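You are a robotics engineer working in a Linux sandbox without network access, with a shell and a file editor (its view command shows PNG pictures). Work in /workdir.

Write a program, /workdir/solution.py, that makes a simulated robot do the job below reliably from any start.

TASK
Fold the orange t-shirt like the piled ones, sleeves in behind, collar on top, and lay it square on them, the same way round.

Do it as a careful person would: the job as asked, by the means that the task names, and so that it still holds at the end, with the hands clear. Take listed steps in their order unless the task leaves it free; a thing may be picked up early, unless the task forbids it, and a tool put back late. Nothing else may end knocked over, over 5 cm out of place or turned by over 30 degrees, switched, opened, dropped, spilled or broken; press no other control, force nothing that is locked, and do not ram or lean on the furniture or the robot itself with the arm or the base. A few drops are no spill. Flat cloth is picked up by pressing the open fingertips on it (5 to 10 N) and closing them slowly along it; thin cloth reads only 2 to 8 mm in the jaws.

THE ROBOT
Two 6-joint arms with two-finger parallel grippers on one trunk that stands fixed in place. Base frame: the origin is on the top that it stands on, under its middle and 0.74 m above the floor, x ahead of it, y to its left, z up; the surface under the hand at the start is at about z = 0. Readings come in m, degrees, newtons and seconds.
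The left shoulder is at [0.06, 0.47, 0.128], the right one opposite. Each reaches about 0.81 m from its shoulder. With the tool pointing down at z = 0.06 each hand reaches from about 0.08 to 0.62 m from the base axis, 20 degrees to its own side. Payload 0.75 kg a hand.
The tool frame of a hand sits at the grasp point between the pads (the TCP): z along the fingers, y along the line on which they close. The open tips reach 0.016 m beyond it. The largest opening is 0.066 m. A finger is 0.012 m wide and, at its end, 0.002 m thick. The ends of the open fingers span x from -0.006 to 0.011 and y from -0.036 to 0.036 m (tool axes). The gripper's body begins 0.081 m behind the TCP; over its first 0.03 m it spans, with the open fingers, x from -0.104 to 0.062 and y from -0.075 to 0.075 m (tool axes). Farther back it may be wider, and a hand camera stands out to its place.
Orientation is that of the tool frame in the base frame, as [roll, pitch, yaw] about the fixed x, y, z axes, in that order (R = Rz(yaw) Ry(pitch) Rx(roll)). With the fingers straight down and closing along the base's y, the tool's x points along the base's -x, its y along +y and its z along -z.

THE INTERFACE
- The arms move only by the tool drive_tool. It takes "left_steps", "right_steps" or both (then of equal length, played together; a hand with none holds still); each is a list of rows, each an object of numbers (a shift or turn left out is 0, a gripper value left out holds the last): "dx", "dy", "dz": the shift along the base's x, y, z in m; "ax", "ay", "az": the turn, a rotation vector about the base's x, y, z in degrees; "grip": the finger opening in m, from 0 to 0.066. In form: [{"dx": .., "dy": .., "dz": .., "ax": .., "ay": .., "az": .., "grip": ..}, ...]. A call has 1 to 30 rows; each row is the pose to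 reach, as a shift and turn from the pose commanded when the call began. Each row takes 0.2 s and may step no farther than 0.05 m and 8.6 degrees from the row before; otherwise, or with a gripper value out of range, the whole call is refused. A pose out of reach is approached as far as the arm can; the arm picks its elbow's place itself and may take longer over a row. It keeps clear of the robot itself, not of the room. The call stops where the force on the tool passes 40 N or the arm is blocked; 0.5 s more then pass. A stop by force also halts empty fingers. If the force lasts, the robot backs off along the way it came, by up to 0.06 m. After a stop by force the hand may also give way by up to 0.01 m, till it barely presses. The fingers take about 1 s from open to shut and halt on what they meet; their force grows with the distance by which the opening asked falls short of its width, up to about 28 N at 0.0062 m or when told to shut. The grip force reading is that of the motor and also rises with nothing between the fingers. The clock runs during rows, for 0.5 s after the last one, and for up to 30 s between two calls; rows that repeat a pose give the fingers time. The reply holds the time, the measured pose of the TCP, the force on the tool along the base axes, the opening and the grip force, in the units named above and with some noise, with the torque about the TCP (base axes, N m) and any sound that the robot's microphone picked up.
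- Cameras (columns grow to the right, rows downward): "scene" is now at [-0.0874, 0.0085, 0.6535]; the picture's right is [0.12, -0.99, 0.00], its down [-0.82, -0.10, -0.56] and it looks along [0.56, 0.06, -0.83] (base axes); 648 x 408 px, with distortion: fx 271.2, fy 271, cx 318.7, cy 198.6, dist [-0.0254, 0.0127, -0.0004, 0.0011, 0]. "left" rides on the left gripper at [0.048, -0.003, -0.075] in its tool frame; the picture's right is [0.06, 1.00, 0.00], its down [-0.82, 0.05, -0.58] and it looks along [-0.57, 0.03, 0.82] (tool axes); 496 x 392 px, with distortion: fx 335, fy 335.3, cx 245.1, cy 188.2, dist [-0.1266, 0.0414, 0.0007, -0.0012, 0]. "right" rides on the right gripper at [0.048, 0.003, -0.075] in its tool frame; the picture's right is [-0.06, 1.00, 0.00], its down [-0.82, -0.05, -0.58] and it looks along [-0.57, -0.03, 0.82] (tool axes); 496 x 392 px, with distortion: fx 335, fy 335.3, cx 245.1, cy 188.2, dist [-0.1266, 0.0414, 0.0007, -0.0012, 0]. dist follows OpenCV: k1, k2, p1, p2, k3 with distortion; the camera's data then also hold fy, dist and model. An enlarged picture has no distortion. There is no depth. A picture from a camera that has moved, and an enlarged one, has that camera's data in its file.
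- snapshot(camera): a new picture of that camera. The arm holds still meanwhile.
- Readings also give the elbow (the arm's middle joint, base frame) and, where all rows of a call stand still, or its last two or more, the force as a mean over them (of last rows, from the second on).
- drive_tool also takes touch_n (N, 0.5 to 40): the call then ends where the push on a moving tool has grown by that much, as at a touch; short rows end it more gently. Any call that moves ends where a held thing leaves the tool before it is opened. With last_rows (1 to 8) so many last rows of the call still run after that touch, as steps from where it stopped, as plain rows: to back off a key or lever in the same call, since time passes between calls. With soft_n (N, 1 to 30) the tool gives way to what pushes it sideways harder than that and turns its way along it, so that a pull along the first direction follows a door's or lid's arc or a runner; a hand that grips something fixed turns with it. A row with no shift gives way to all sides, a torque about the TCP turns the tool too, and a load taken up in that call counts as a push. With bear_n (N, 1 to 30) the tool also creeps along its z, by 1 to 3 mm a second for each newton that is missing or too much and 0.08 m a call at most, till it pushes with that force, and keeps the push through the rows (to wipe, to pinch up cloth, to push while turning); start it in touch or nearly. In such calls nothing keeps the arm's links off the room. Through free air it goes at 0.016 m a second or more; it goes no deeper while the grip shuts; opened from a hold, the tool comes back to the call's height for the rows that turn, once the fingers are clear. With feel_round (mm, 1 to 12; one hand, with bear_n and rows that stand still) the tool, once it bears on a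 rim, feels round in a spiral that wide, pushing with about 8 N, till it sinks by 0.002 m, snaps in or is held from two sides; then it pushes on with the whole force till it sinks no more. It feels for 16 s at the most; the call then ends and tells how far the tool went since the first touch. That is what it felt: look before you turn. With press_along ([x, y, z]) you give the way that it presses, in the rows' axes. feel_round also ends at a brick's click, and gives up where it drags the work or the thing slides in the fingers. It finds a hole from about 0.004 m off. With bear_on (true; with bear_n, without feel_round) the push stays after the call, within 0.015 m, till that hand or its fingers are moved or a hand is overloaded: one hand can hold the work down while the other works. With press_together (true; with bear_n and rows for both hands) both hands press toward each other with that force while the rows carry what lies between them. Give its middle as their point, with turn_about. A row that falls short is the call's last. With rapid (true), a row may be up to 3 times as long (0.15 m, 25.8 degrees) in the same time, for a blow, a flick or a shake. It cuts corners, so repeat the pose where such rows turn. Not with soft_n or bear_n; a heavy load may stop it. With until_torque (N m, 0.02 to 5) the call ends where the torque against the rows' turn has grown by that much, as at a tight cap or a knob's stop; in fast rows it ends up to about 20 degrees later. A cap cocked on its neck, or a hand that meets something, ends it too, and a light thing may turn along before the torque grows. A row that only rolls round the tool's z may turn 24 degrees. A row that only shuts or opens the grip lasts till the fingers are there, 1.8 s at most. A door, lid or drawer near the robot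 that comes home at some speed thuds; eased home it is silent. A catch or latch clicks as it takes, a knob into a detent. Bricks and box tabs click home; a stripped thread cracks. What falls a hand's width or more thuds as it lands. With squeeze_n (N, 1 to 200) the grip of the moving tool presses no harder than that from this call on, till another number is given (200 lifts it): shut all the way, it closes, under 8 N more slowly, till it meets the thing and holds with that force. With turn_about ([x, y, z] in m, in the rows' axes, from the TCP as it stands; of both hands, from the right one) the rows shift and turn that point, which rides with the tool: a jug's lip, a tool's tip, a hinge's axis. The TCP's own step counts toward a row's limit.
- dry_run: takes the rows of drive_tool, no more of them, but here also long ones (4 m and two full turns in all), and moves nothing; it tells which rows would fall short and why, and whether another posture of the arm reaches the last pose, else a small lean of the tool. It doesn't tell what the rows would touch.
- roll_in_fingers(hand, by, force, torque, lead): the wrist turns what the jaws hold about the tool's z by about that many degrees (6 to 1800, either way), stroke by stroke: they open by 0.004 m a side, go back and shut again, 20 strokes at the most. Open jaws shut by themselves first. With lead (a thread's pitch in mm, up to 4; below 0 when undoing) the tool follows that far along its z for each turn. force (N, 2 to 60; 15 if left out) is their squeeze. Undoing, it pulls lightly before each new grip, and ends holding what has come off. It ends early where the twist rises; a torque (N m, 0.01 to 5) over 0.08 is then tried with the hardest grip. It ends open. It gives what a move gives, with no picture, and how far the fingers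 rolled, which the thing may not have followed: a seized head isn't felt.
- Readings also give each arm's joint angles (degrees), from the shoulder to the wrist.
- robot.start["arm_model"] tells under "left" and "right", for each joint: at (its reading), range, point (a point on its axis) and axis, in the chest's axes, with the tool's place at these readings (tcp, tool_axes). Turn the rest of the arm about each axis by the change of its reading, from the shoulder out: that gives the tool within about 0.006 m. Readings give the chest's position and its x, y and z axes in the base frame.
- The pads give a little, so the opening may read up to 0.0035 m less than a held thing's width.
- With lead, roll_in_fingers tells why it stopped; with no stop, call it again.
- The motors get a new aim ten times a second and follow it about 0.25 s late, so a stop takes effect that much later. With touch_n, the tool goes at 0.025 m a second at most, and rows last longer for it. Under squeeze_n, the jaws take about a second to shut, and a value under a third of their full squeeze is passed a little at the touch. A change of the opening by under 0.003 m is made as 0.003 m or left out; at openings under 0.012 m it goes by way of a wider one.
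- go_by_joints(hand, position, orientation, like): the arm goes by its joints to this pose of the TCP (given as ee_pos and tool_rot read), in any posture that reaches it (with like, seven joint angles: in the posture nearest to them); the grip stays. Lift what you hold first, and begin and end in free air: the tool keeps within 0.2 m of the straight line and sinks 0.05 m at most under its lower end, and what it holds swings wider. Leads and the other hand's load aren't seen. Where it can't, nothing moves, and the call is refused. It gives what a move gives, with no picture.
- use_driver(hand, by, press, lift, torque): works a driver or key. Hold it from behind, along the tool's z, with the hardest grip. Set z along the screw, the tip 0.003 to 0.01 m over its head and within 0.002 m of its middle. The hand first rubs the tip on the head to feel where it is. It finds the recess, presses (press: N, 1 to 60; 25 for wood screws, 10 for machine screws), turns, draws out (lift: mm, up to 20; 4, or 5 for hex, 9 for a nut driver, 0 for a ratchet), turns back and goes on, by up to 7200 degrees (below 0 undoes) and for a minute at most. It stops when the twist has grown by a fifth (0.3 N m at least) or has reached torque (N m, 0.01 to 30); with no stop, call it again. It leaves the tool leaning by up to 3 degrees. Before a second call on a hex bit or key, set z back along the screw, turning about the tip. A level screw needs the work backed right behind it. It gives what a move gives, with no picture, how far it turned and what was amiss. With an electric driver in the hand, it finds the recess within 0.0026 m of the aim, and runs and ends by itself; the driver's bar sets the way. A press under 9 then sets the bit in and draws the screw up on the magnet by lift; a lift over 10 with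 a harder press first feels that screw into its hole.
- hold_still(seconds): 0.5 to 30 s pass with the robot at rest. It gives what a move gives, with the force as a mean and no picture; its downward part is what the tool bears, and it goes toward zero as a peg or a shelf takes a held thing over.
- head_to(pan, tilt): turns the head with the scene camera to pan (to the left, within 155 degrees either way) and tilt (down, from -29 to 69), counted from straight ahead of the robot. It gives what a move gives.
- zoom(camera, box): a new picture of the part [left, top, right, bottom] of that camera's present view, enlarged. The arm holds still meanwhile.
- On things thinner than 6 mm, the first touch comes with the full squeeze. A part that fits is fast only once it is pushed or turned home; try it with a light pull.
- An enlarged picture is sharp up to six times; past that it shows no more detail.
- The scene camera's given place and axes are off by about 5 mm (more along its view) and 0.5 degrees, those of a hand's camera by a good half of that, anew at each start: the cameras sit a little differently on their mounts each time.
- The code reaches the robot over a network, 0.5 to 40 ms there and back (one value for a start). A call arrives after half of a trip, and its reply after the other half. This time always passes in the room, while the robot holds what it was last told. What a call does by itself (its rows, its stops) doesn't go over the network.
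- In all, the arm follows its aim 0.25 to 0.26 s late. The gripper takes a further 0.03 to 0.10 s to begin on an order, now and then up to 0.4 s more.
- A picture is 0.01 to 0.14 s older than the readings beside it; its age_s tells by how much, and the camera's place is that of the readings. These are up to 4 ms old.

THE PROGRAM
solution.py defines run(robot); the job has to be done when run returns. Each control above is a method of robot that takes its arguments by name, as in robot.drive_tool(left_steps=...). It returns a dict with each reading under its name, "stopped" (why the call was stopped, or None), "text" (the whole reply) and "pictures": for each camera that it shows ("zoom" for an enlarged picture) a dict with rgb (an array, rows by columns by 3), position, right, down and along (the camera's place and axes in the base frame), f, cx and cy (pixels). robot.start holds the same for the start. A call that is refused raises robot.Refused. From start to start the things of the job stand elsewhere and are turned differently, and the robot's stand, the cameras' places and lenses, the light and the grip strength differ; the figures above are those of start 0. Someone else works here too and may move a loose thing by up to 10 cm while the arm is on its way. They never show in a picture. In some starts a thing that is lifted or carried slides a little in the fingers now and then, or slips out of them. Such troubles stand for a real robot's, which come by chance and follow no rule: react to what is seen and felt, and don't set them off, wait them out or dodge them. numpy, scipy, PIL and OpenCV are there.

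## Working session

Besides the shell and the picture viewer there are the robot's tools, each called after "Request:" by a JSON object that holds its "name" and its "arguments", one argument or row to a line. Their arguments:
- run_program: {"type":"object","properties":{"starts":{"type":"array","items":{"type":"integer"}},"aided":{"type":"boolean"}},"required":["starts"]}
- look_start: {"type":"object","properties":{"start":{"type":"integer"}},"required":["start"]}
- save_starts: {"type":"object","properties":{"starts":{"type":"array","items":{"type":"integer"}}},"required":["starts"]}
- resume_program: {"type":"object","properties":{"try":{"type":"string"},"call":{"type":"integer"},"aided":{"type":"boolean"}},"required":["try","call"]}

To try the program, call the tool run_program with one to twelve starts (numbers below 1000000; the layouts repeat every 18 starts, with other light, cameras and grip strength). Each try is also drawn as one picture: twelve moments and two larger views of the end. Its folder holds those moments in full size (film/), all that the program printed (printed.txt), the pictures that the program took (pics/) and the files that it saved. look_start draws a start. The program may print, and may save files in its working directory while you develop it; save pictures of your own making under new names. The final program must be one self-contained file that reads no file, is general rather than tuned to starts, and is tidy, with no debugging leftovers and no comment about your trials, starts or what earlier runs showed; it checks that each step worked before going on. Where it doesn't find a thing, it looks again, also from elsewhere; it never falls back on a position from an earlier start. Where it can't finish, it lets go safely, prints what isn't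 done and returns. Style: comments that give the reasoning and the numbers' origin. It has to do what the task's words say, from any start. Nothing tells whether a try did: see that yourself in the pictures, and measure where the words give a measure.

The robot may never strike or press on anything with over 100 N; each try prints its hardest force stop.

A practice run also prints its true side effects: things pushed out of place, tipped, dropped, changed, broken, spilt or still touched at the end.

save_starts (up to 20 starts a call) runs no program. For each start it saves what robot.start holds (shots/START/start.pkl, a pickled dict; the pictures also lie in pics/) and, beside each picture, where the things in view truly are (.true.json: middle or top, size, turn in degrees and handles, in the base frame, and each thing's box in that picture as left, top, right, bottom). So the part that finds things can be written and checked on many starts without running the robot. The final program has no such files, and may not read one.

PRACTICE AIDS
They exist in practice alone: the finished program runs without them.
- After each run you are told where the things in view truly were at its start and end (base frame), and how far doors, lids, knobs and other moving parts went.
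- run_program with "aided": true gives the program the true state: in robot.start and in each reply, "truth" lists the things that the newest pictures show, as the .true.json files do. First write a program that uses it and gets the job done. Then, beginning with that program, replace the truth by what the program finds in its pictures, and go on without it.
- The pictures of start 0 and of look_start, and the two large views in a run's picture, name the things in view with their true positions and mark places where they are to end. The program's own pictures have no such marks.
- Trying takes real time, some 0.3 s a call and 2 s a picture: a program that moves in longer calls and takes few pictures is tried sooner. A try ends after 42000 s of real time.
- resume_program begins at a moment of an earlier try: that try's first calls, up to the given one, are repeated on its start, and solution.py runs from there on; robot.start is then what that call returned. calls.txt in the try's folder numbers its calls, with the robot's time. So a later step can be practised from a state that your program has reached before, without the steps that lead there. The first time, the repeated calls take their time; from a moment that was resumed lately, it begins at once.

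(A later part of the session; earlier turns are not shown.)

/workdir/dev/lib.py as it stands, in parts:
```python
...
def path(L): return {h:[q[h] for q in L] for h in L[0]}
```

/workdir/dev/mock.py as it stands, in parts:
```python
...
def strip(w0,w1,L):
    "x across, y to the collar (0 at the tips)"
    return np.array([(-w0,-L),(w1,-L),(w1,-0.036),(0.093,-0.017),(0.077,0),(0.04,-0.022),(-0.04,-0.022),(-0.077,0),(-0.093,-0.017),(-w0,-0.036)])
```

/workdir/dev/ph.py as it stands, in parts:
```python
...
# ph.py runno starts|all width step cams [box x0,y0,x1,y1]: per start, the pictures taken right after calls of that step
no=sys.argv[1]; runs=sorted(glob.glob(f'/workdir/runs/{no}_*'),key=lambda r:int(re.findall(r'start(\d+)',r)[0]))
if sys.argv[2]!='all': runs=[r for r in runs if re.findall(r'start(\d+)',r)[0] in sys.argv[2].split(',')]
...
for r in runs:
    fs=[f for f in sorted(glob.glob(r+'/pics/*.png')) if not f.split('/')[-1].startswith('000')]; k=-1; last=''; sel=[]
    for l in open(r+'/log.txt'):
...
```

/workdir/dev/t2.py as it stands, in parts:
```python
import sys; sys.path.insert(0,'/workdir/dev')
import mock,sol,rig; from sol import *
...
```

View /workdir/view/t1.png

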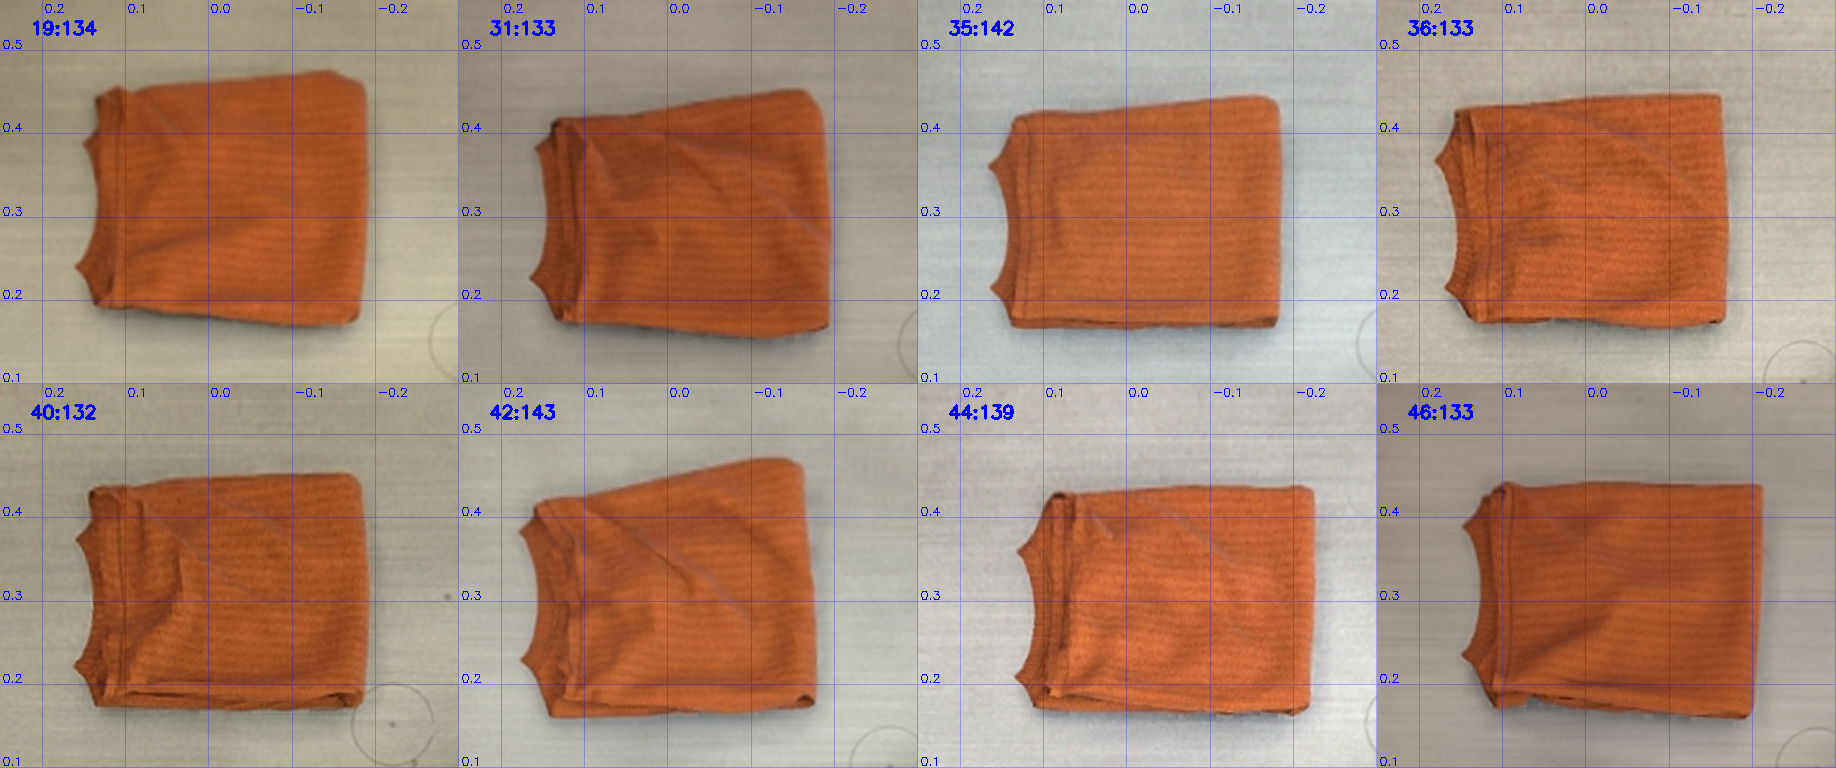

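View /workdir/view/g.png

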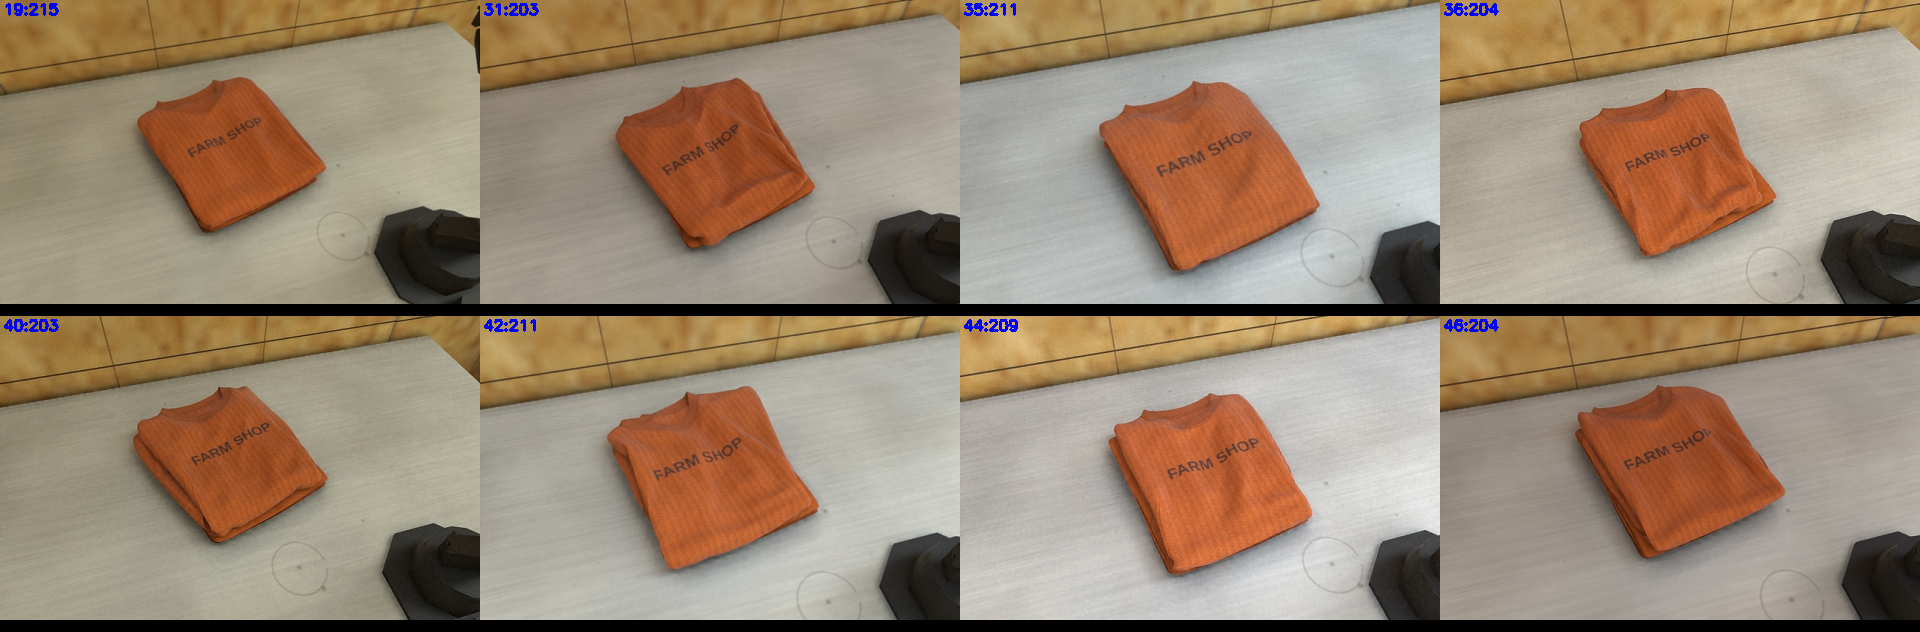

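```bash
cd /workdir && cat > dev/fin.py <<'E'
import sys,glob,re
sys.path.insert(0,'/workdir/dev')
from util import *
# fin.py runno starts|all : per start, hanging packet, right and left oblique views after placing
no=sys.argv[1]; runs=sorted(glob.glob(f'/workdir/runs/{no}_*'),key=lambda r:int(re.findall(r'start(\d+)',r)[0]))
if sys.argv[2]!='all': runs=[r for r in runs if re.findall(r'start(\d+)',r)[0] in sys.argv[2].split(',')]
rows=[]
for r in runs:
    fs=sorted(glob.glob(r+'/pics/*.png')); z=[i for i,f in enumerate(fs) if 'zoom' in f]
    if not z: continue
    sel=fs[z[0]+1:z[0]+3]; ims=[cv2.imread(f) for f in sel]
    for im,f in zip(ims,sel): cv2.putText(im,re.findall(r'start(\d+)',r)[0]+':'+f.split('/')[-1][:9],(3,14),0,0.5,(255,0,0),2)
    rows.append(np.hstack(ims))
while len(rows)%2: rows.append(np.zeros_like(rows[0]))
cv2.imwrite('/workdir/view/g.png',np.vstack([np.hstack(rows[i:i+2]) for i in range(0,len(rows),2)]))
E
python dev/fin.py 015 all; cp view/g.png view/g1.png; python dev/ph.py 015 all 480 'place.carry' scene - 0,1 2
```

```text
(no output)
```

View /workdir/view/g1.png

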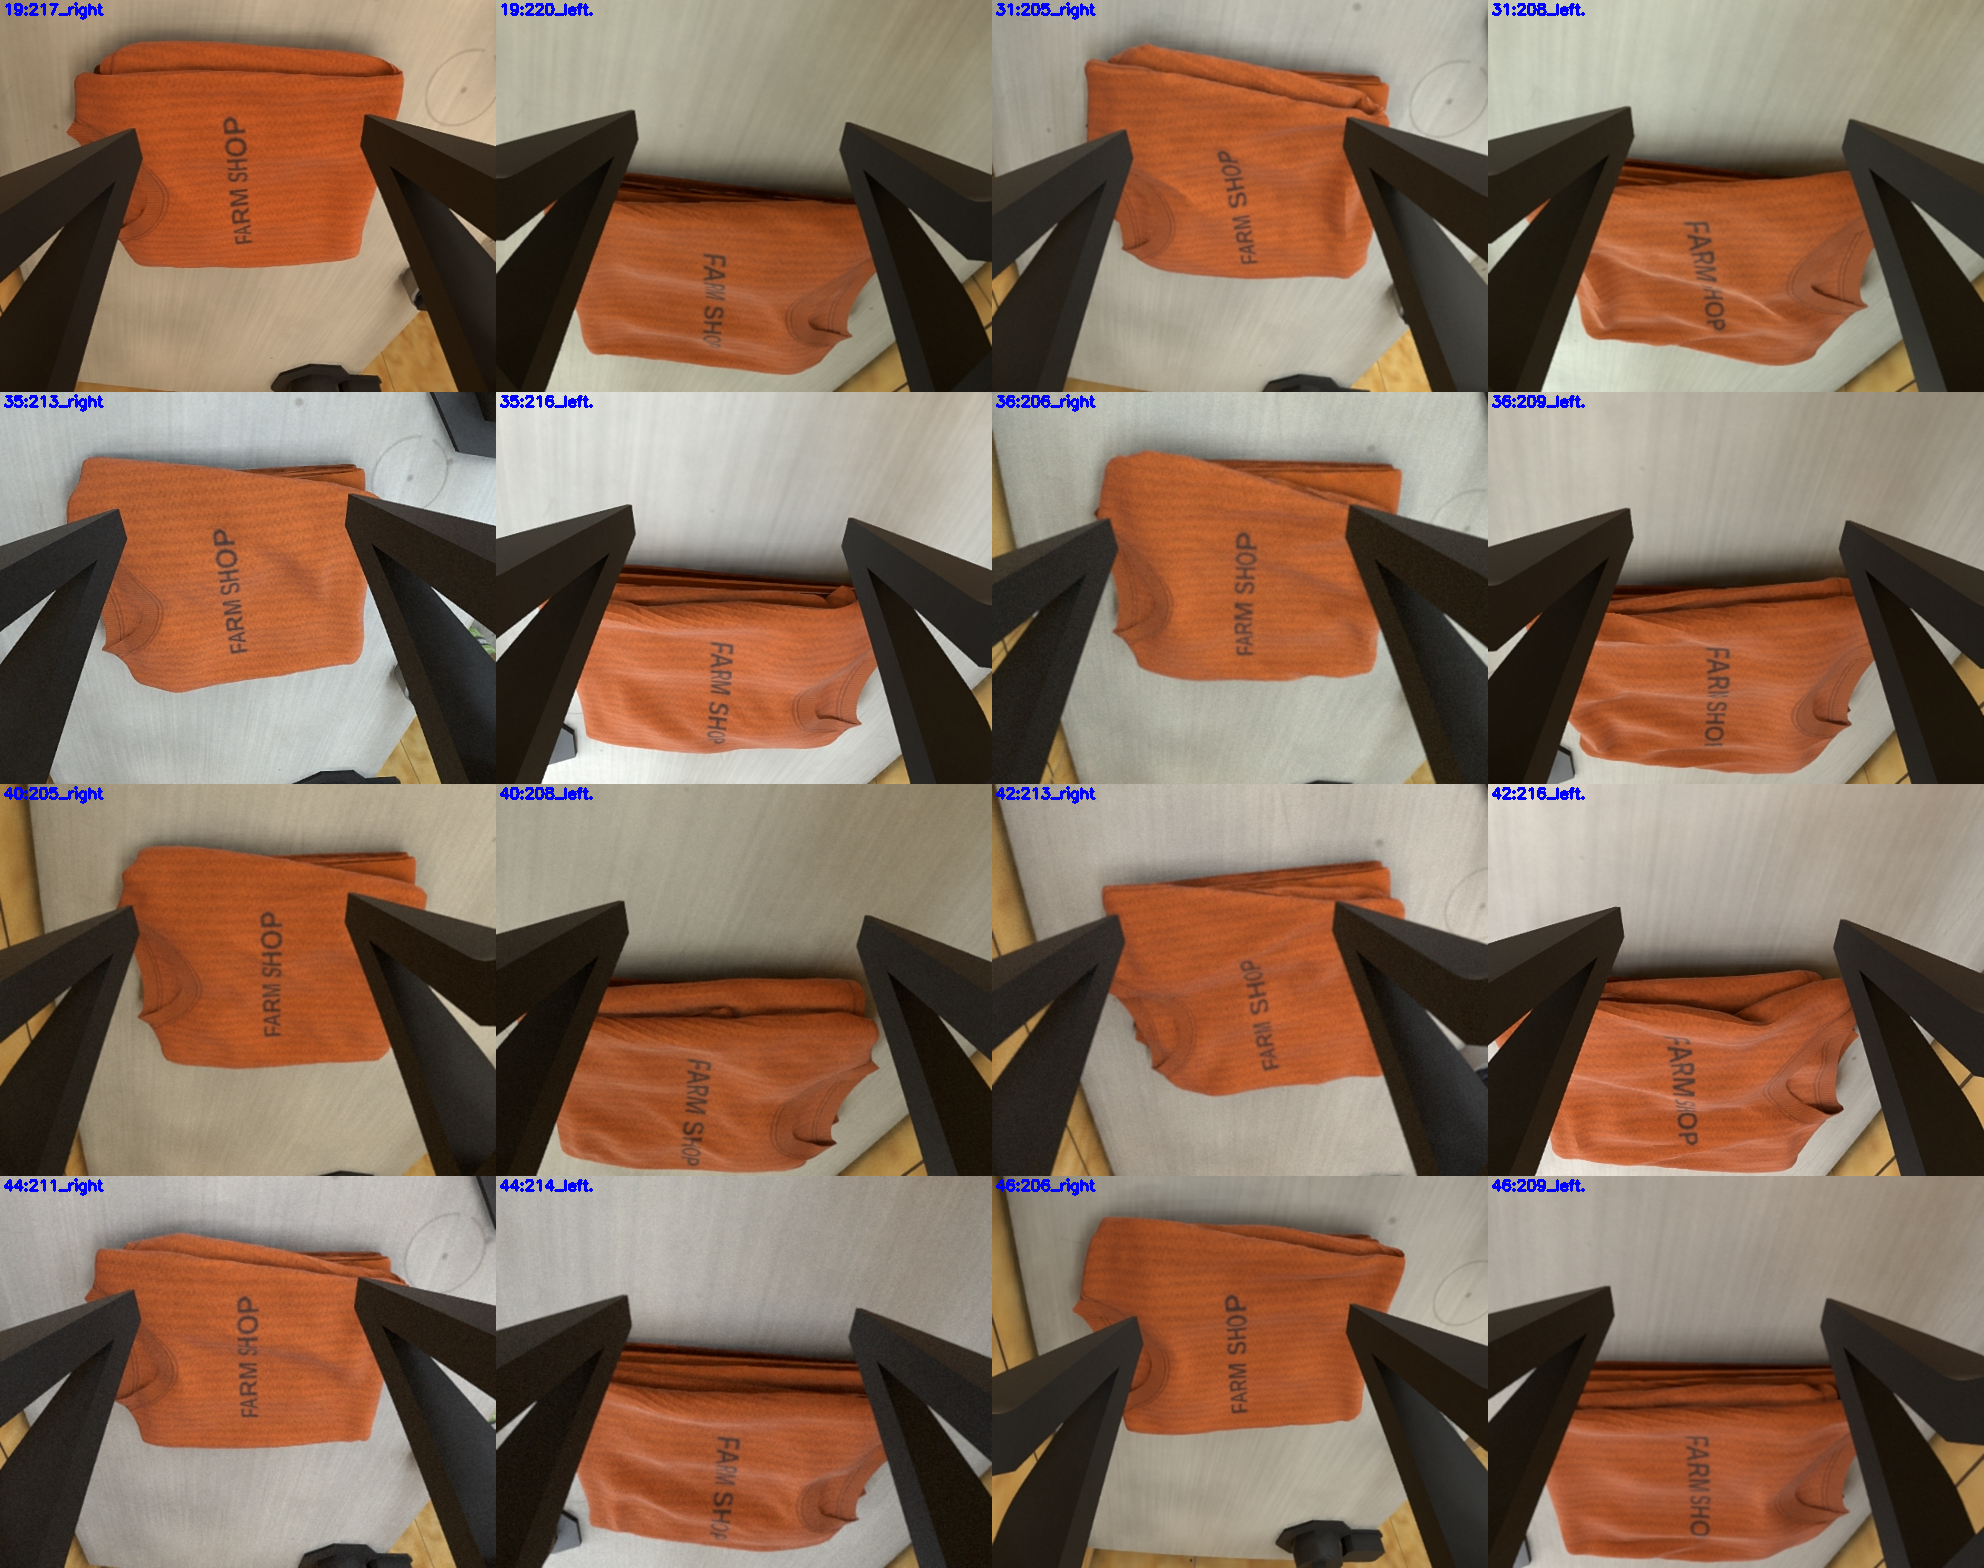

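View /workdir/view/g.png

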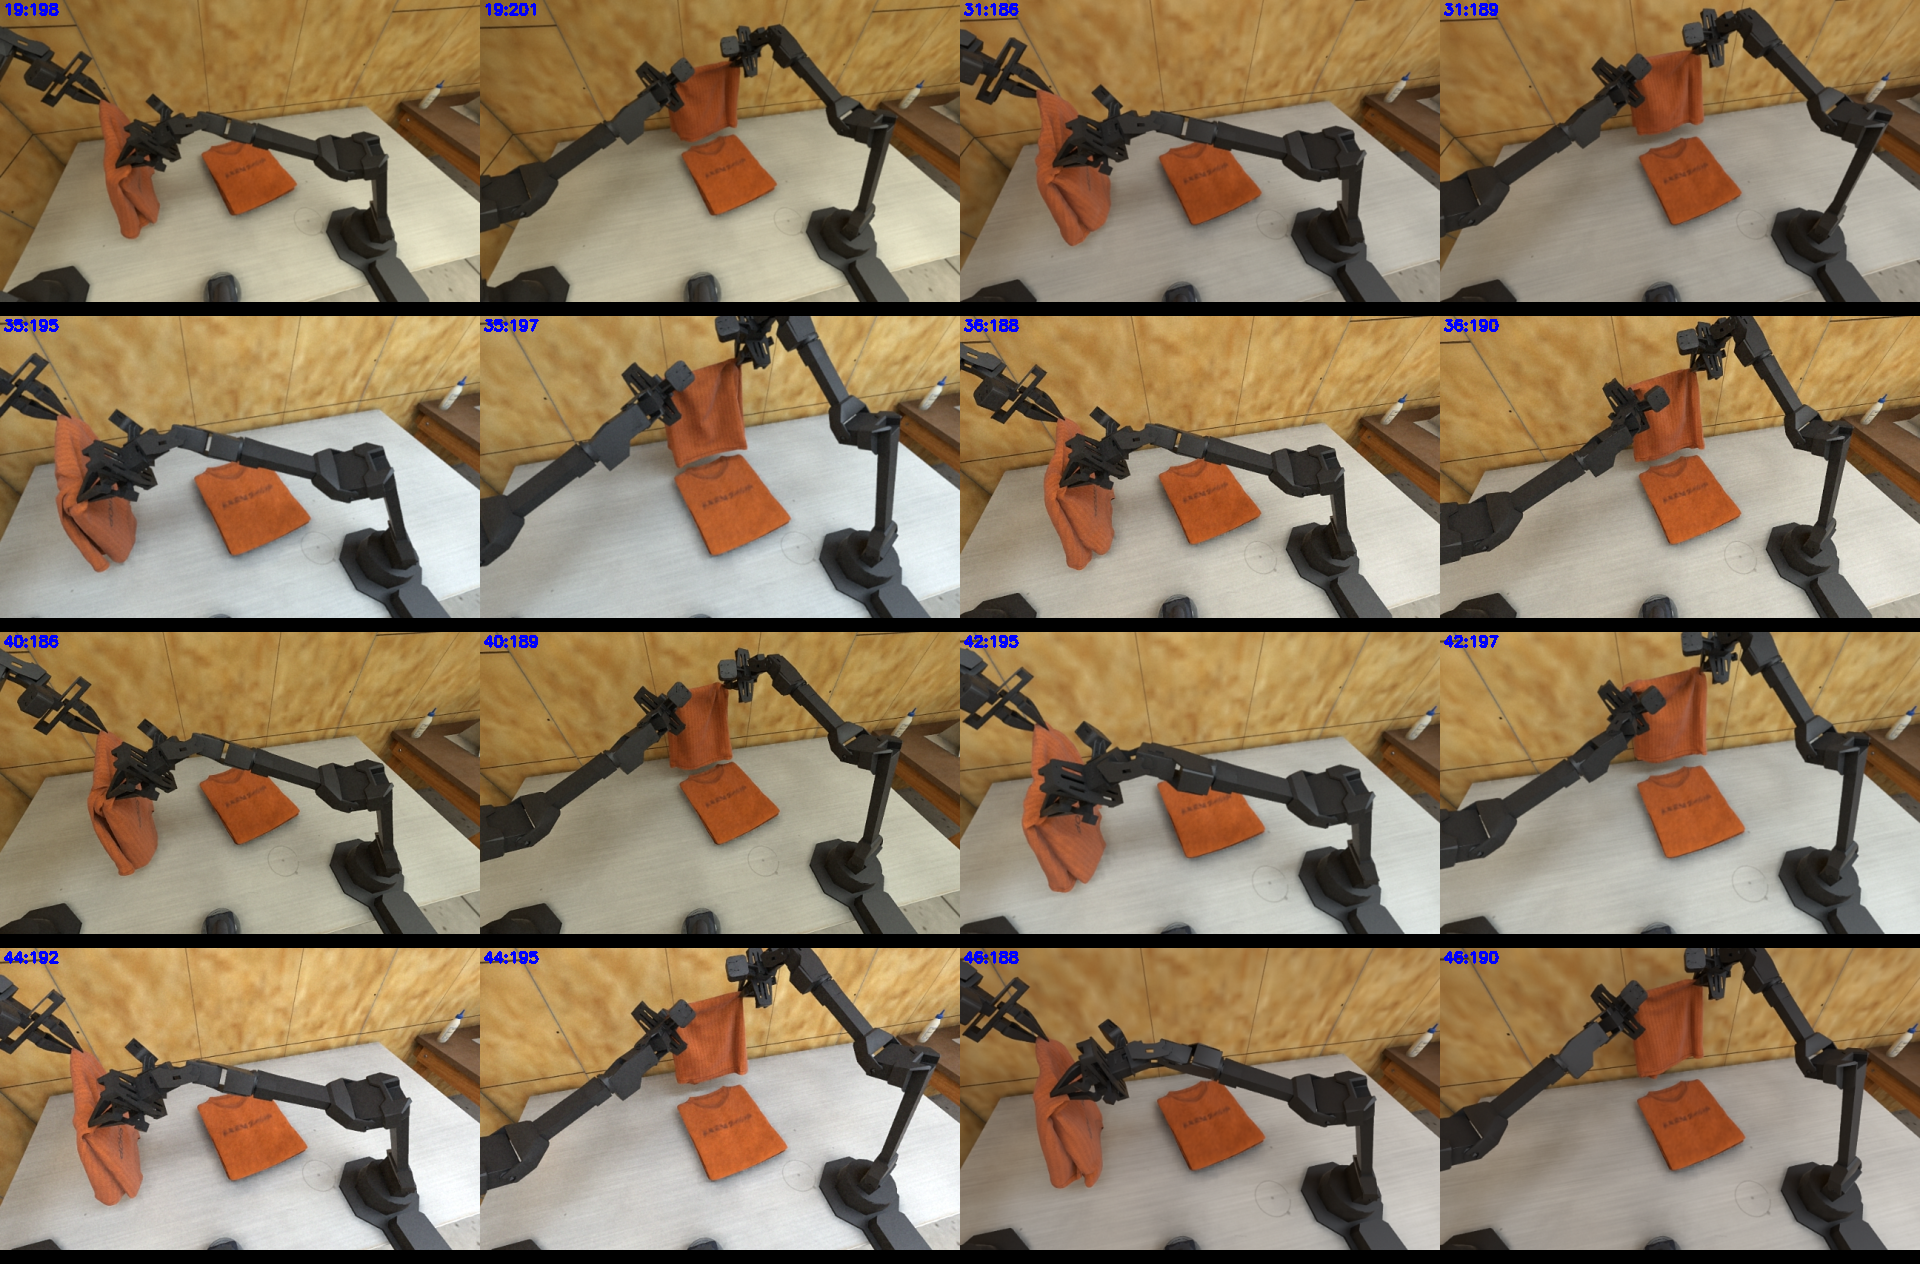

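```bash
cd /workdir && cat > dev/sizes.py <<'E'
import sys,glob,re,numpy as np,ast
for no in sys.argv[1:]:
  for r in sorted(glob.glob(f'/workdir/runs/{no}_*'),key=lambda r:int(re.findall(r'start(\d+)',r)[0])):
    L=open(r+'/log.txt').read().split('\n'); n=re.findall(r'start(\d+)',r)[0]
    k=[i for i,l in enumerate(L) if l.startswith('PLACED')]
    sh=[i for i,l in enumerate(L) if l.startswith('Shape')]
    if not k or len(sh)<5: continue
    m=re.search(r'Frame\(\[\s*(\S+)\s+(\S+)\s*\], (\S+)\)',L[sh[-1]]); o=np.array([float(m[1]),float(m[2])]); a=np.radians(float(m[3]))
    t=ast.literal_eval(L[sh[-1]+1].split('TRUE')[1].strip()); R=np.array([[np.cos(a),np.sin(a)],[-np.sin(a),np.cos(a)]])
    c=(np.array(t['corners'])[:,:2]-o)@R.T; nk=R@(np.array(t['neck'][:2])-o)
    up=c[c[:,1]>0,0]; dn=c[c[:,1]<0,0]
    p=L[k[0]+1]; pn=ast.literal_eval(re.search(r'neck (\[.*?\])',p)[1]); pc=np.array(ast.literal_eval(re.search(r'corners (\[\[.*?\]\])',p)[1]))
    u=pc[pc[:,0]>0,1]; d=pc[pc[:,0]<0,1]
    calls=[l for l in L if re.match(r'\s*\d+ \S*place',l) and '|' in l]
    sp=[]
    for l in calls:
        v=[np.array([int(x) for x in g.split()]) for g in re.findall(r'[LR] \[(.*?)\]',l)]; sp.append(int(np.linalg.norm(v[0]-v[1])))
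    print(no,n,f'packet sh {nk[0]-up.min():.3f}/{up.max()-nk[0]:.3f} foot {np.ptp(dn):.3f} z {t["top_z"]} | placed sh {pn[1]-u.min():.3f}/{u.max()-pn[1]:.3f} [{u.min():.3f} {u.max():.3f}] foot {np.ptp(d):.3f} [{d.min():.3f} {d.max():.3f}] neck {pn}',sp)
E
python dev/sizes.py 013 014 015; grep -n -E 'place|Shape|TRUE|far|aim|foot' runs/015_start35/log.txt | tail -32 | cut -c1-220
```

```text
014 18 packet sh 0.147/0.143 foot 0.266 z 0.04 | placed sh 0.172/0.138 [-0.140 0.170] foot 0.251 [-0.116 0.135] neck [0.16, 0.032] [217, 213, 218, 215, 234, 228, 221, 220, 220, 222]
014 19 packet sh 0.152/0.123 foot 0.271 z 0.048 | placed sh 0.197/0.129 [-0.168 0.158] foot 0.284 [-0.151 0.133] neck [0.168, 0.029] [212, 211, 213, 215, 217, 227, 217, 217, 218, 218]
014 20 packet sh 0.145/0.162 foot 0.293 z 0.047 | placed sh 0.155/0.159 [-0.163 0.151] foot 0.288 [-0.144 0.144] neck [0.179, -0.008] [235, 231, 233, 239, 236, 237, 248, 239, 239, 239, 238]
014 21 packet sh 0.148/0.148 foot 0.293 z 0.038 | placed sh 0.163/0.158 [-0.172 0.149] foot 0.301 [-0.161 0.140] neck [0.183, -0.009] [248, 247, 251, 251, 253, 265, 260, 261, 263, 265]
014 22 packet sh 0.136/0.121 foot 0.274 z 0.048 | placed sh 0.161/0.126 [-0.143 0.144] foot 0.248 [-0.123 0.125] neck [0.174, 0.018] [215, 213, 217, 214, 224, 226, 225, 218, 219, 220, 222]
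014 23 packet sh 0.149/0.132 foot 0.278 z 0.045 | placed sh 0.160/0.139 [-0.136 0.163] foot 0.263 [-0.136 0.127] neck [0.161, 0.024] [216, 213, 211, 214, 218, 224, 214, 214, 214, 216]
014 25 packet sh 0.132/0.174 foot 0.286 z 0.04 | placed sh 0.158/0.166 [-0.158 0.166] foot 0.288 [-0.143 0.145] neck [0.173, -0.0] [241, 238, 241, 241, 239, 247, 251, 244, 243, 246, 246]
014 29 packet sh 0.137/0.126 foot 0.274 z 0.04 | placed sh 0.146/0.153 [-0.168 0.131] foot 0.268 [-0.141 0.127] neck [0.17, -0.022] [214, 211, 211, 212, 217, 209, 229, 221, 221, 221, 220]
014 31 packet sh 0.081/0.136 foot 0.276 z 0.047 | placed sh 0.178/0.134 [-0.156 0.156] foot 0.258 [-0.116 0.142] neck [0.177, 0.022] [226, 224, 224, 225, 235, 236, 225, 226, 225, 230]
014 35 packet sh 0.149/0.158 foot 0.275 z 0.045 | placed sh 0.169/0.132 [-0.161 0.140] foot 0.285 [-0.138 0.147] neck [0.179, 0.008] [240, 239, 238, 231, 239, 251, 242, 243, 246, 246]
015 19 packet sh 0.133/0.132 foot 0.266 z 0.04 | placed sh 0.138/0.147 [-0.152 0.133] foot 0.275 [-0.151 0.124] neck [0.162, -0.014] [224, 222, 224, 226, 226, 227, 236, 227, 228, 230, 231]
015 31 packet sh 0.132/0.110 foot 0.257 z 0.048 | placed sh 0.205/0.116 [-0.162 0.159] foot 0.231 [-0.123 0.108] neck [0.156, 0.043] [217, 214, 212, 216, 208, 218, 221, 215, 214, 217, 218]
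015 35 packet sh 0.123/0.136 foot 0.252 z 0.041 | placed sh 0.174/0.144 [-0.180 0.138] foot 0.240 [-0.117 0.123] neck [0.166, -0.006] [217, 216, 217, 209, 218, 225, 219, 222, 225, 226]
015 36 packet sh 0.121/0.125 foot 0.258 z 0.043 | placed sh 0.159/0.138 [-0.168 0.129] foot 0.237 [-0.109 0.128] neck [0.156, -0.009] [209, 207, 209, 205, 218, 215, 210, 211, 212, 214]
015 40 packet sh 0.125/0.117 foot 0.256 z 0.046 | placed sh 0.147/0.174 [-0.171 0.150] foot 0.240 [-0.111 0.129] neck [0.152, -0.024] [212, 209, 209, 208, 216, 218, 220, 212, 211, 212, 214]
015 42 packet sh 0.149/0.110 foot 0.266 z 0.047 | placed sh 0.207/0.119 [-0.168 0.158] foot 0.257 [-0.118 0.139] neck [0.147, 0.039] [226, 223, 226, 226, 234, 236, 230, 229, 231, 231]
015 44 packet sh 0.112/0.136 foot 0.253 z 0.041 | placed sh 0.134/0.155 [-0.157 0.132] foot 0.248 [-0.109 0.139] neck [0.16, -0.023] [204, 205, 208, 208, 207, 212, 219, 212, 213, 213, 215]
015 46 packet sh 0.146/0.110 foot 0.256 z 0.041 | placed sh 0.176/0.116 [-0.170 0.122] foot 0.252 [-0.132 0.120] neck [0.154, 0.006] [194, 193, 195, 202, 199, 210, 200, 200, 203, 204]
131:  far left 0.015 -0.004
133:  far right 0.015 -0.016
134:108 grasp.aim              t=122.8 (4256s) L [192 -39  62] Fz 0.2 w 66.1/0 | R [398 -40  60] Fz 0.8 w 65.7/0 
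136:  aim left near -0.001 tilt 0.6 along 0.015
138:  aim right near 0.007 tilt -4.0 along 0.017
161:Shape Frame([ 0.299 -0.021], 2.8) length 0.346 widths 0.254 0.278 collar->low 0.124 ->high 0.131 notch 0.019 area 0.089
162:   TRUE {'top_z': 0.04, 'neck': [0.294, 0.146, 0.002], 'corners': [[0.428, 0.135, 0.003], [0.172, 0.141, 0.003], [0.169, -0.176, 0.005], [0.425, -0.174, 0.023]], 'own_corners': [[0.339, 0.098, 0.006], [0.195, 0.069, 
171:Shape Frame([0.315 0.252], 14.0) length 0.343 widths 0.257 0.280 collar->low 0.125 ->high 0.132 notch 0.018 area 0.088
172:   TRUE {'top_z': 0.041, 'neck': [0.279, 0.417, 0.002], 'corners': [[0.415, 0.432, 0.004], [0.16, 0.385, 0.003], [0.221, 0.078, 0.01], [0.468, 0.127, 0.024]], 'own_corners': [[0.333, 0.379, 0.007], [0.197, 0.32, 0.00
198:Shape Frame([0.315 0.252], 14.0) length 0.343 widths 0.257 0.280 collar->low 0.125 ->high 0.132 notch 0.018 area 0.088
199:   TRUE {'top_z': 0.041, 'neck': [0.279, 0.417, 0.002], 'corners': [[0.415, 0.432, 0.004], [0.16, 0.385, 0.003], [0.221, 0.078, 0.01], [0.468, 0.127, 0.024]], 'own_corners': [[0.333, 0.379, 0.007], [0.197, 0.32, 0.00
200:162 grasp.aim              t=200.2 (5078s) L [482 112 147] Fz -0.7 w 66.1/0 | R [154  30 142] Fz -0.7 w 66.1/0 
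203:  far left 0.01 -0.005
205:  far right 0.039 -0.014
206:166 grasp.aim              t=201.5 (5086s) L [462 122  58] Fz -0.9 w 66.1/0 | R [187  76  53] Fz 0.2 w 66.1/0 
208:  aim left near -0.0 tilt 0.0 along 0.028
210:  aim right near 0.006 tilt -3.4 along 0.033
211:169 place.grasp            t=202.8 (5134s) L [442 128  39] Fz -1.2 w 50.2/0 | R [229  88  50] Fz 0.8 w 50.2/0 
212:170 place.grasp            t=203.8 (5190s) L [442 127  26] Fz 0.4 w 50.2/0 | R [228  92  32] Fz 12.3 w 50.9/2 
214:172 place.grasp            t=206.5 (5327s) L [444 126  25] Fz 8.5 w 7.2/20 | R [229  93  31] Fz 7.1 w 5.3/20 
217:175 place.carry            t=209.7 (5513s) L [422 239 382] Fz -2.1 w 6.8/20 | R [225 174 356] Fz -1.4 w 4.9/20 
220:178 place.carry            t=216.8 (5775s) L [496 -28 383] Fz -2.3 w 6.8/20 | R [ 536 -241  413] Fz -3.8 w 4.6/19 
222:180 place.carry            t=221.6 (5919s) L [222 -79 127] Fz -0.4 w 6.5/20 | R [ 258 -302  120] Fz 0.9 w 4.6/20 
225:  foot {'left': array([-0.011, -0.011, -0.012, -0.012, -0.013, -0.015]), 'right': array([-0.011, -0.011, -0.011, -0.012, -0.012, -0.012])}
226:183 place.carry            t=223.0 (5967s) L [202 -87  75] Fz 2.8 w 6.5/20 | R [ 240 -303   77] Fz 3.4 w 4.9/20 
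229:186 place.release          t=224.0 (6000s) L [196 -87  72] Fz 0.8 w 19.8/0 | R [ 238 -305   74] Fz -0.3 w 20.1/0 
230:187 place.release          t=225.0 (6025s) L [160 -90  74] Fz -0.2 w 19.4/0 | R [ 204 -311   79] Fz -0.2 w 19.8/0 
231:188 place.release          t=225.9 (6053s) L [160 -92 119] Fz -1.0 w 34.6/0 | R [ 203 -314  132] Fz -1.1 w 35.0/0 
237:193 placed.placed          t=233.9 (6075s) R [ 384 -370  315] Fz -0.5 w 65.7/0 
239:195 placed.park            t=237.3 (6082s) R [ 243 -559  303] Fz 0.7 w 65.7/0 
240:196 placed.placed          t=240.1 (6087s) L [316 102 211] Fz -1.6 w 65.4/0 
242:198 placed.park            t=242.8 (6093s) L [241 556 302] Fz -1.1 w 65.4/0 
```

```bash
cd /workdir && cat dev/util.py; cat > dev/own.py <<'E'
import sys,glob,re,numpy as np,ast
np.set_printoptions(linewidth=200,precision=3,suppress=True)
for no in sys.argv[1:]:
  for r in sorted(glob.glob(f'/workdir/runs/{no}_*'),key=lambda r:int(re.findall(r'start(\d+)',r)[0])):
    L=open(r+'/log.txt').read().split('\n'); n=re.findall(r'start(\d+)',r)[0]
    k=[i for i,l in enumerate(L) if l.startswith('PLACED')]
    sh=[i for i,l in enumerate(L) if l.startswith('Shape')]
    if not k or len(sh)<5: continue
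    m=re.search(r'Frame\(\[\s*(\S+)\s+(\S+)\s*\], (\S+)\)',L[sh[-1]]); a=np.radians(float(m[3]))
    t=ast.literal_eval(L[sh[-1]+1].split('TRUE')[1].strip()); R=np.array([[-np.sin(a),np.cos(a)],[np.cos(a),np.sin(a)]])
    c=(np.array(t['own_corners'])[:,:2]-t['neck'][:2])@R.T
    p=L[k[0]+1]; pn=np.array(ast.literal_eval(re.search(r'neck (\[.*?\])',p)[1])); pc=np.array(ast.literal_eval(re.search(r'own (\[\[.*?\]\])',p)[1]))-pn
    print(no,n,'packet',(c*1000).astype(int).tolist(),' change',((pc-c)*1000).astype(int).tolist())
E
python dev/own.py 014 015; grep TRUE runs/015_start35/log.txt | head -4 | cut -c1-400
```

```text
import cv2,numpy as np,json,pickle
def load(path):
    p=json.load(open(path.replace('.png','.json')))
    p={k:(np.array(v) if isinstance(v,list) else v) for k,v in p.items()}
    p['rgb']=cv2.imread(path)[:,:,::-1].copy()
    return p
def project(p,P):
    d=np.asarray(P,float)-p['position']
    z=d@p['along']; z=np.where(z>1e-3,z,np.nan)
    x=d@p['right']/z; y=d@p['down']/z
    if 'dist' in p:
        k1,k2,p1,p2,k3=p['dist']; r=x*x+y*y; s=1+k1*r+k2*r*r+k3*r**3
        x,y=x*s+2*p1*x*y+p2*(r+2*x*x), y*s+p1*(r+2*y*y)+2*p2*x*y
    return np.stack([p['f']*x+p['cx'],p.get('fy',p['f'])*y+p['cy']],-1)
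def top(p,z=0,x=(-0.2,0.9),y=(-1.0,0.8),res=0.0015,grid=True):
    xs=np.arange(x[1],x[0],-res); ys=np.arange(y[1],y[0],-res)
    X,Y=np.meshgrid(xs,ys,indexing='ij')
    uv=np.nan_to_num(project(p,np.stack([X,Y,np.full_like(X,z)],-1)),nan=-10).astype(np.float32)
    im=cv2.remap(p['rgb'],uv[...,0],uv[...,1],cv2.INTER_CUBIC)[:,:,::-1].copy()
    if grid:
        o=im.copy()
        for gx in np.arange(np.ceil(x[0]*10)/10,x[1],0.1):
            r=int(round((x[1]-gx)/res)); cv2.line(o,(0,r),(im.shape[1],r),(255,0,0),1); cv2.putText(im,f'{gx:.1f}',(2,r-2),0,0.4,(255,0,0),1); cv2.putText(o,f'{gx:.1f}',(2,r-2),0,0.4,(255,0,0),1)
        for gy in np.arange(np.ceil(y[0]*10)/10,y[1],0.1):
            c=int(round((y[1]-gy)/res)); cv2.line(o,(c,0),(c,im.shape[0]),(255,0,0),1); cv2.putText(im,f'{gy:.1f}',(c+2,12),0,0.4,(255,0,0),1); cv2.putText(o,f'{gy:.1f}',(c+2,12),0,0.4,(255,0,0),1)
        im=cv2.addWeighted(im,0.75,o,0.25,0)
    return im
014 18 packet [[-34, 54], [-47, -106], [-85, -158], [-121, -50]]  change [[8, -10], [-7, -17], [2, 23], [18, 31]]
014 19 packet [[-16, 19], [-40, -143], [-78, -162], [-102, 65]]  change [[-11, 28], [0, -15], [9, -15], [14, 5]]
014 20 packet [[-22, 58], [-42, -93], [-88, -127], [-136, 14]]  change [[-25, 13], [-17, -38], [-19, -19], [0, 7]]
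014 21 packet [[-46, 32], [-34, -71], [-95, -162], [-87, 102]]  change [[-1, 34], [-22, -23], [5, 24], [-3, 12]]
014 22 packet [[-22, 59], [-64, -118], [-98, -101], [-113, 98]]  change [[-11, 25], [12, -8], [8, -62], [6, -4]]
014 23 packet [[-17, 5], [-48, -136], [-94, -144], [-126, 33]]  change [[-17, 33], [2, 0], [15, -9], [-10, 3]]
014 25 packet [[-45, 70], [-25, -76], [-86, -180], [-132, 81]]  change [[-10, 15], [-14, -22], [-7, 32], [3, 14]]
014 29 packet [[-22, 54], [-59, -102], [-100, -135], [-103, 12]]  change [[-4, 76], [-7, 6], [-10, 33], [13, 50]]
014 31 packet [[-34, 36], [-87, -120], [-79, -149], [-87, 57]]  change [[-23, 1], [19, 20], [0, 27], [-5, 6]]
014 35 packet [[-38, 88], [-12, -64], [-124, -143], [-104, 109]]  change [[-29, 0], [-25, -58], [41, -18], [14, -5]]
015 19 packet [[-8, 48], [-67, -131], [-152, 50], [-104, 73]]  change [[-20, 11], [29, 11], [75, -85], [11, 18]]
015 31 packet [[-30, -8], [-86, -128], [-152, -3], [-126, 10]]  change [[-22, 13], [57, -74], [85, -68], [17, -3]]
015 35 packet [[-49, 43], [-74, -103], [-153, 26], [-102, 71]]  change [[9, 28], [29, 8], [86, -64], [0, 31]]
015 36 packet [[-11, 34], [-72, -103], [-144, 37], [-91, 88]]  change [[-27, 44], [29, -44], [83, -49], [0, 18]]
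015 40 packet [[-8, 41], [-45, -89], [-138, 7], [-155, 62]]  change [[-8, 61], [1, -9], [67, -13], [9, 48]]
015 42 packet [[-20, -1], [-61, -133], [-118, -52], [-133, -8]]  change [[-14, 31], [39, -45], [57, -36], [28, 11]]
015 44 packet [[-29, 50], [-73, -85], [-131, 53], [-100, 74]]  change [[-4, 24], [41, -28], [69, -57], [15, 32]]
015 46 packet [[-21, 14], [-98, -136], [-127, -1], [-148, 87]]  change [[-12, 50], [42, 7], [48, -63], [48, -16]]
   TRUE {'top_z': 0.038, 'neck': [0.296, 0.328, 0.002], 'corners': [[0.168, 0.324, 0.012], [0.148, -0.307, 0.01], [0.517, -0.33, 0.002], [0.588, 0.218, 0.006]], 'own_corners': [[0.517, -0.33, 0.002], [0.246, -0.311, 0.02], [0.338, 0.204, 0.028], [0.553, 0.181, 0.001]]}
   TRUE {'top_z': 0.037, 'neck': [0.295, 0.342, 0.002], 'corners': [[0.17, 0.335, 0.007], [0.152, -0.318, 0.014], [0.515, -0.343, 0.002], [0.588, 0.219, 0.004]], 'own_corners': [[0.515, -0.343, 0.002], [0.256, -0.319, 0.02], [0.344, 0.19, 0.027], [0.553, 0.183, 0.001]]}
   TRUE {'top_z': 0.037, 'neck': [0.295, 0.342, 0.002], 'corners': [[0.17, 0.335, 0.007], [0.152, -0.318, 0.014], [0.515, -0.343, 0.002], [0.588, 0.219, 0.004]], 'own_corners': [[0.515, -0.343, 0.002], [0.256, -0.319, 0.02], [0.344, 0.19, 0.027], [0.553, 0.183, 0.001]]}
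   TRUE {'top_z': 0.051, 'neck': [0.295, 0.335, 0.002], 'corners': [[0.426, 0.32, 0.004], [0.171, 0.327, 0.007], [0.193, -0.332, 0.014], [0.432, -0.331, 0.002]], 'own_corners': [[0.334, -0.328, 0.013], [0.298, -0.322, 0.019], [0.329, 0.181, 0.018], [0.36, 0.228, 0.02]]}
```

```bash
cd /workdir && python dev/after.py 015 19,35,36,40,44,46 4 0.0016 0.1 0.68 -0.38 0.4 0,3 ; for n in 19 35 36 40 44 46; do grep -c '^Shape' runs/015_start$n/log.txt; done; python dev/st.py 015 19,35,36,40,44,46 4 0.0016 0.1 0.68 -0.38 0.4 first_side,second_side
```

```text
9
9
9
9
10
9
```

View /workdir/view/t.png

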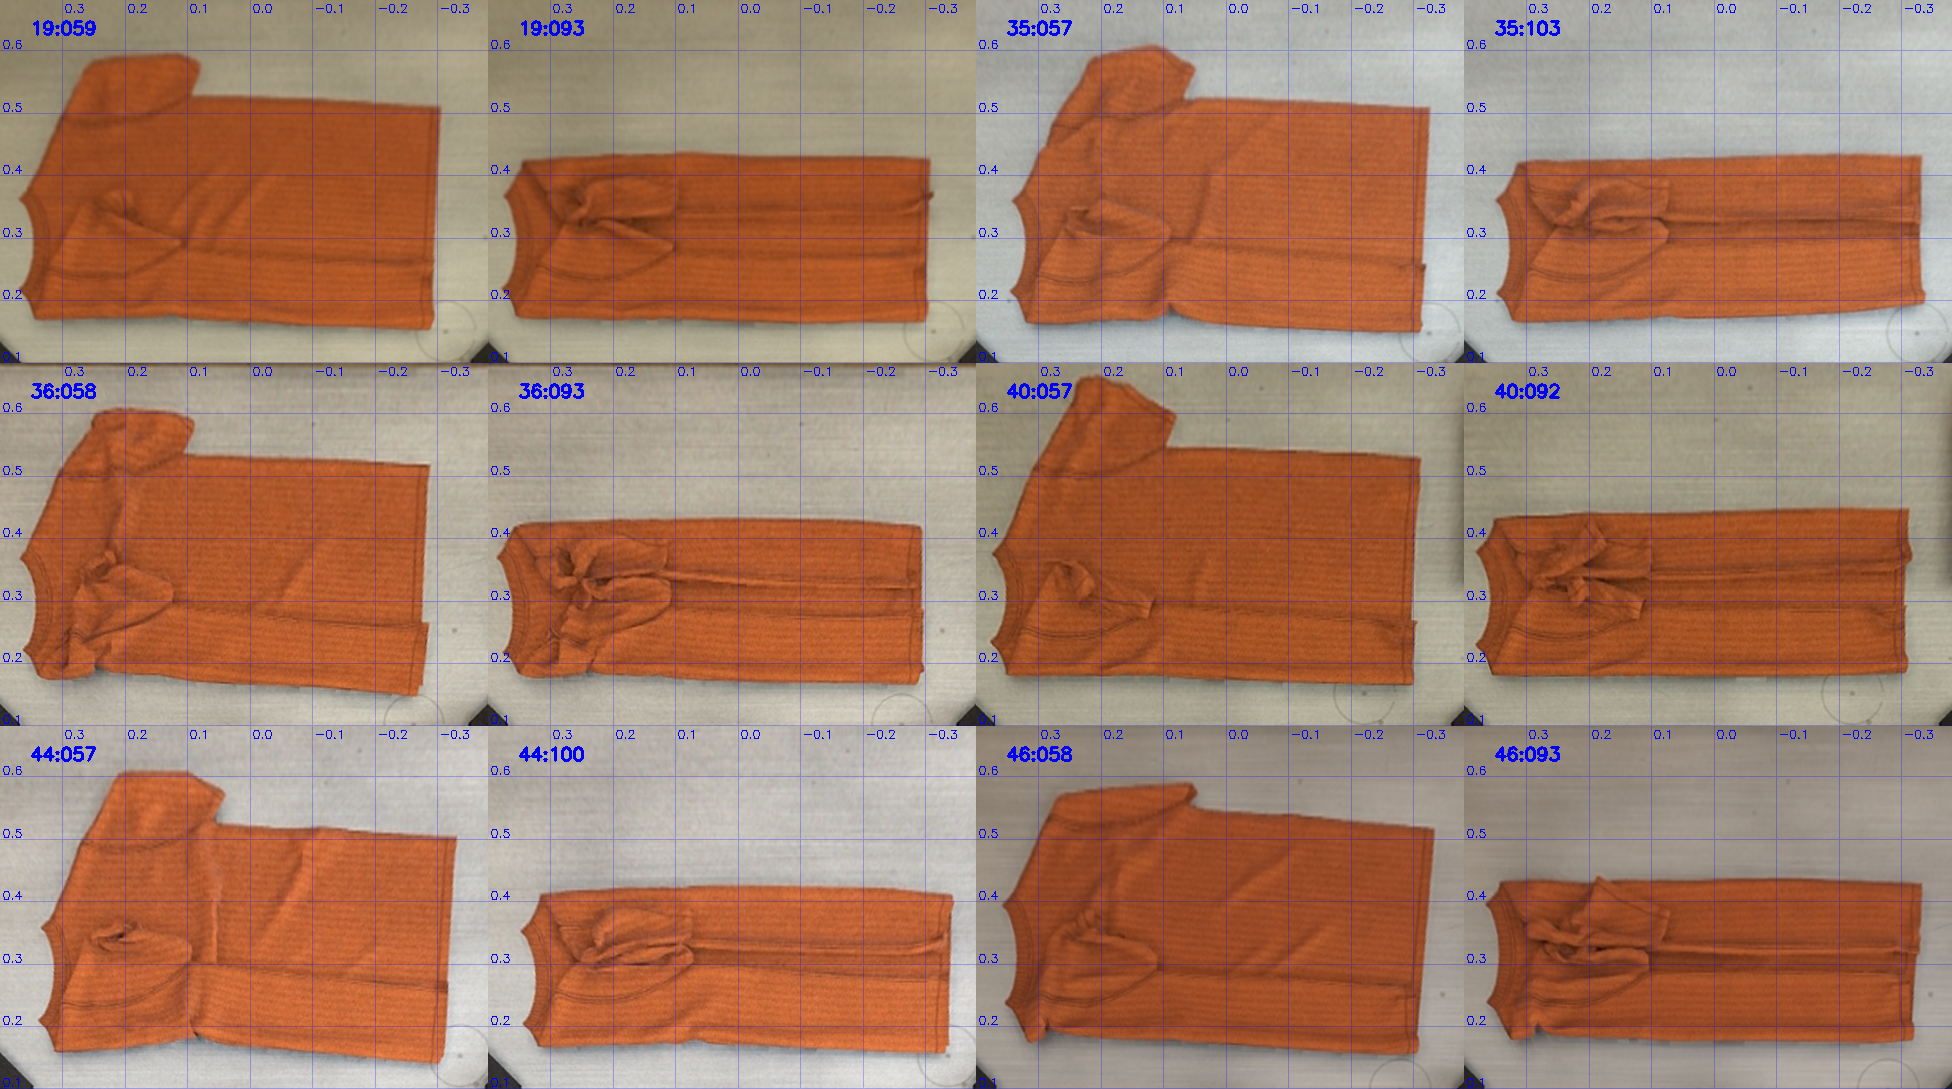

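```bash
cd /workdir && python dev/ph.py 015 19,35,36,40,44,46 330 'place.carry' scene 70,90,250,370 0 6; cp view/g.png view/g1.png;  python dev/ph.py 015 19,35,36,40,44,46 330 'place.carry' scene 200,40,360,240 1 6; python - <<'E'
import cv2,numpy as np
a=cv2.imread('/workdir/view/g1.png');b=cv2.imread('/workdir/view/g.png');cv2.imwrite('/workdir/view/g.png',np.vstack([a,b]))
E
```

```text
(no output)
```

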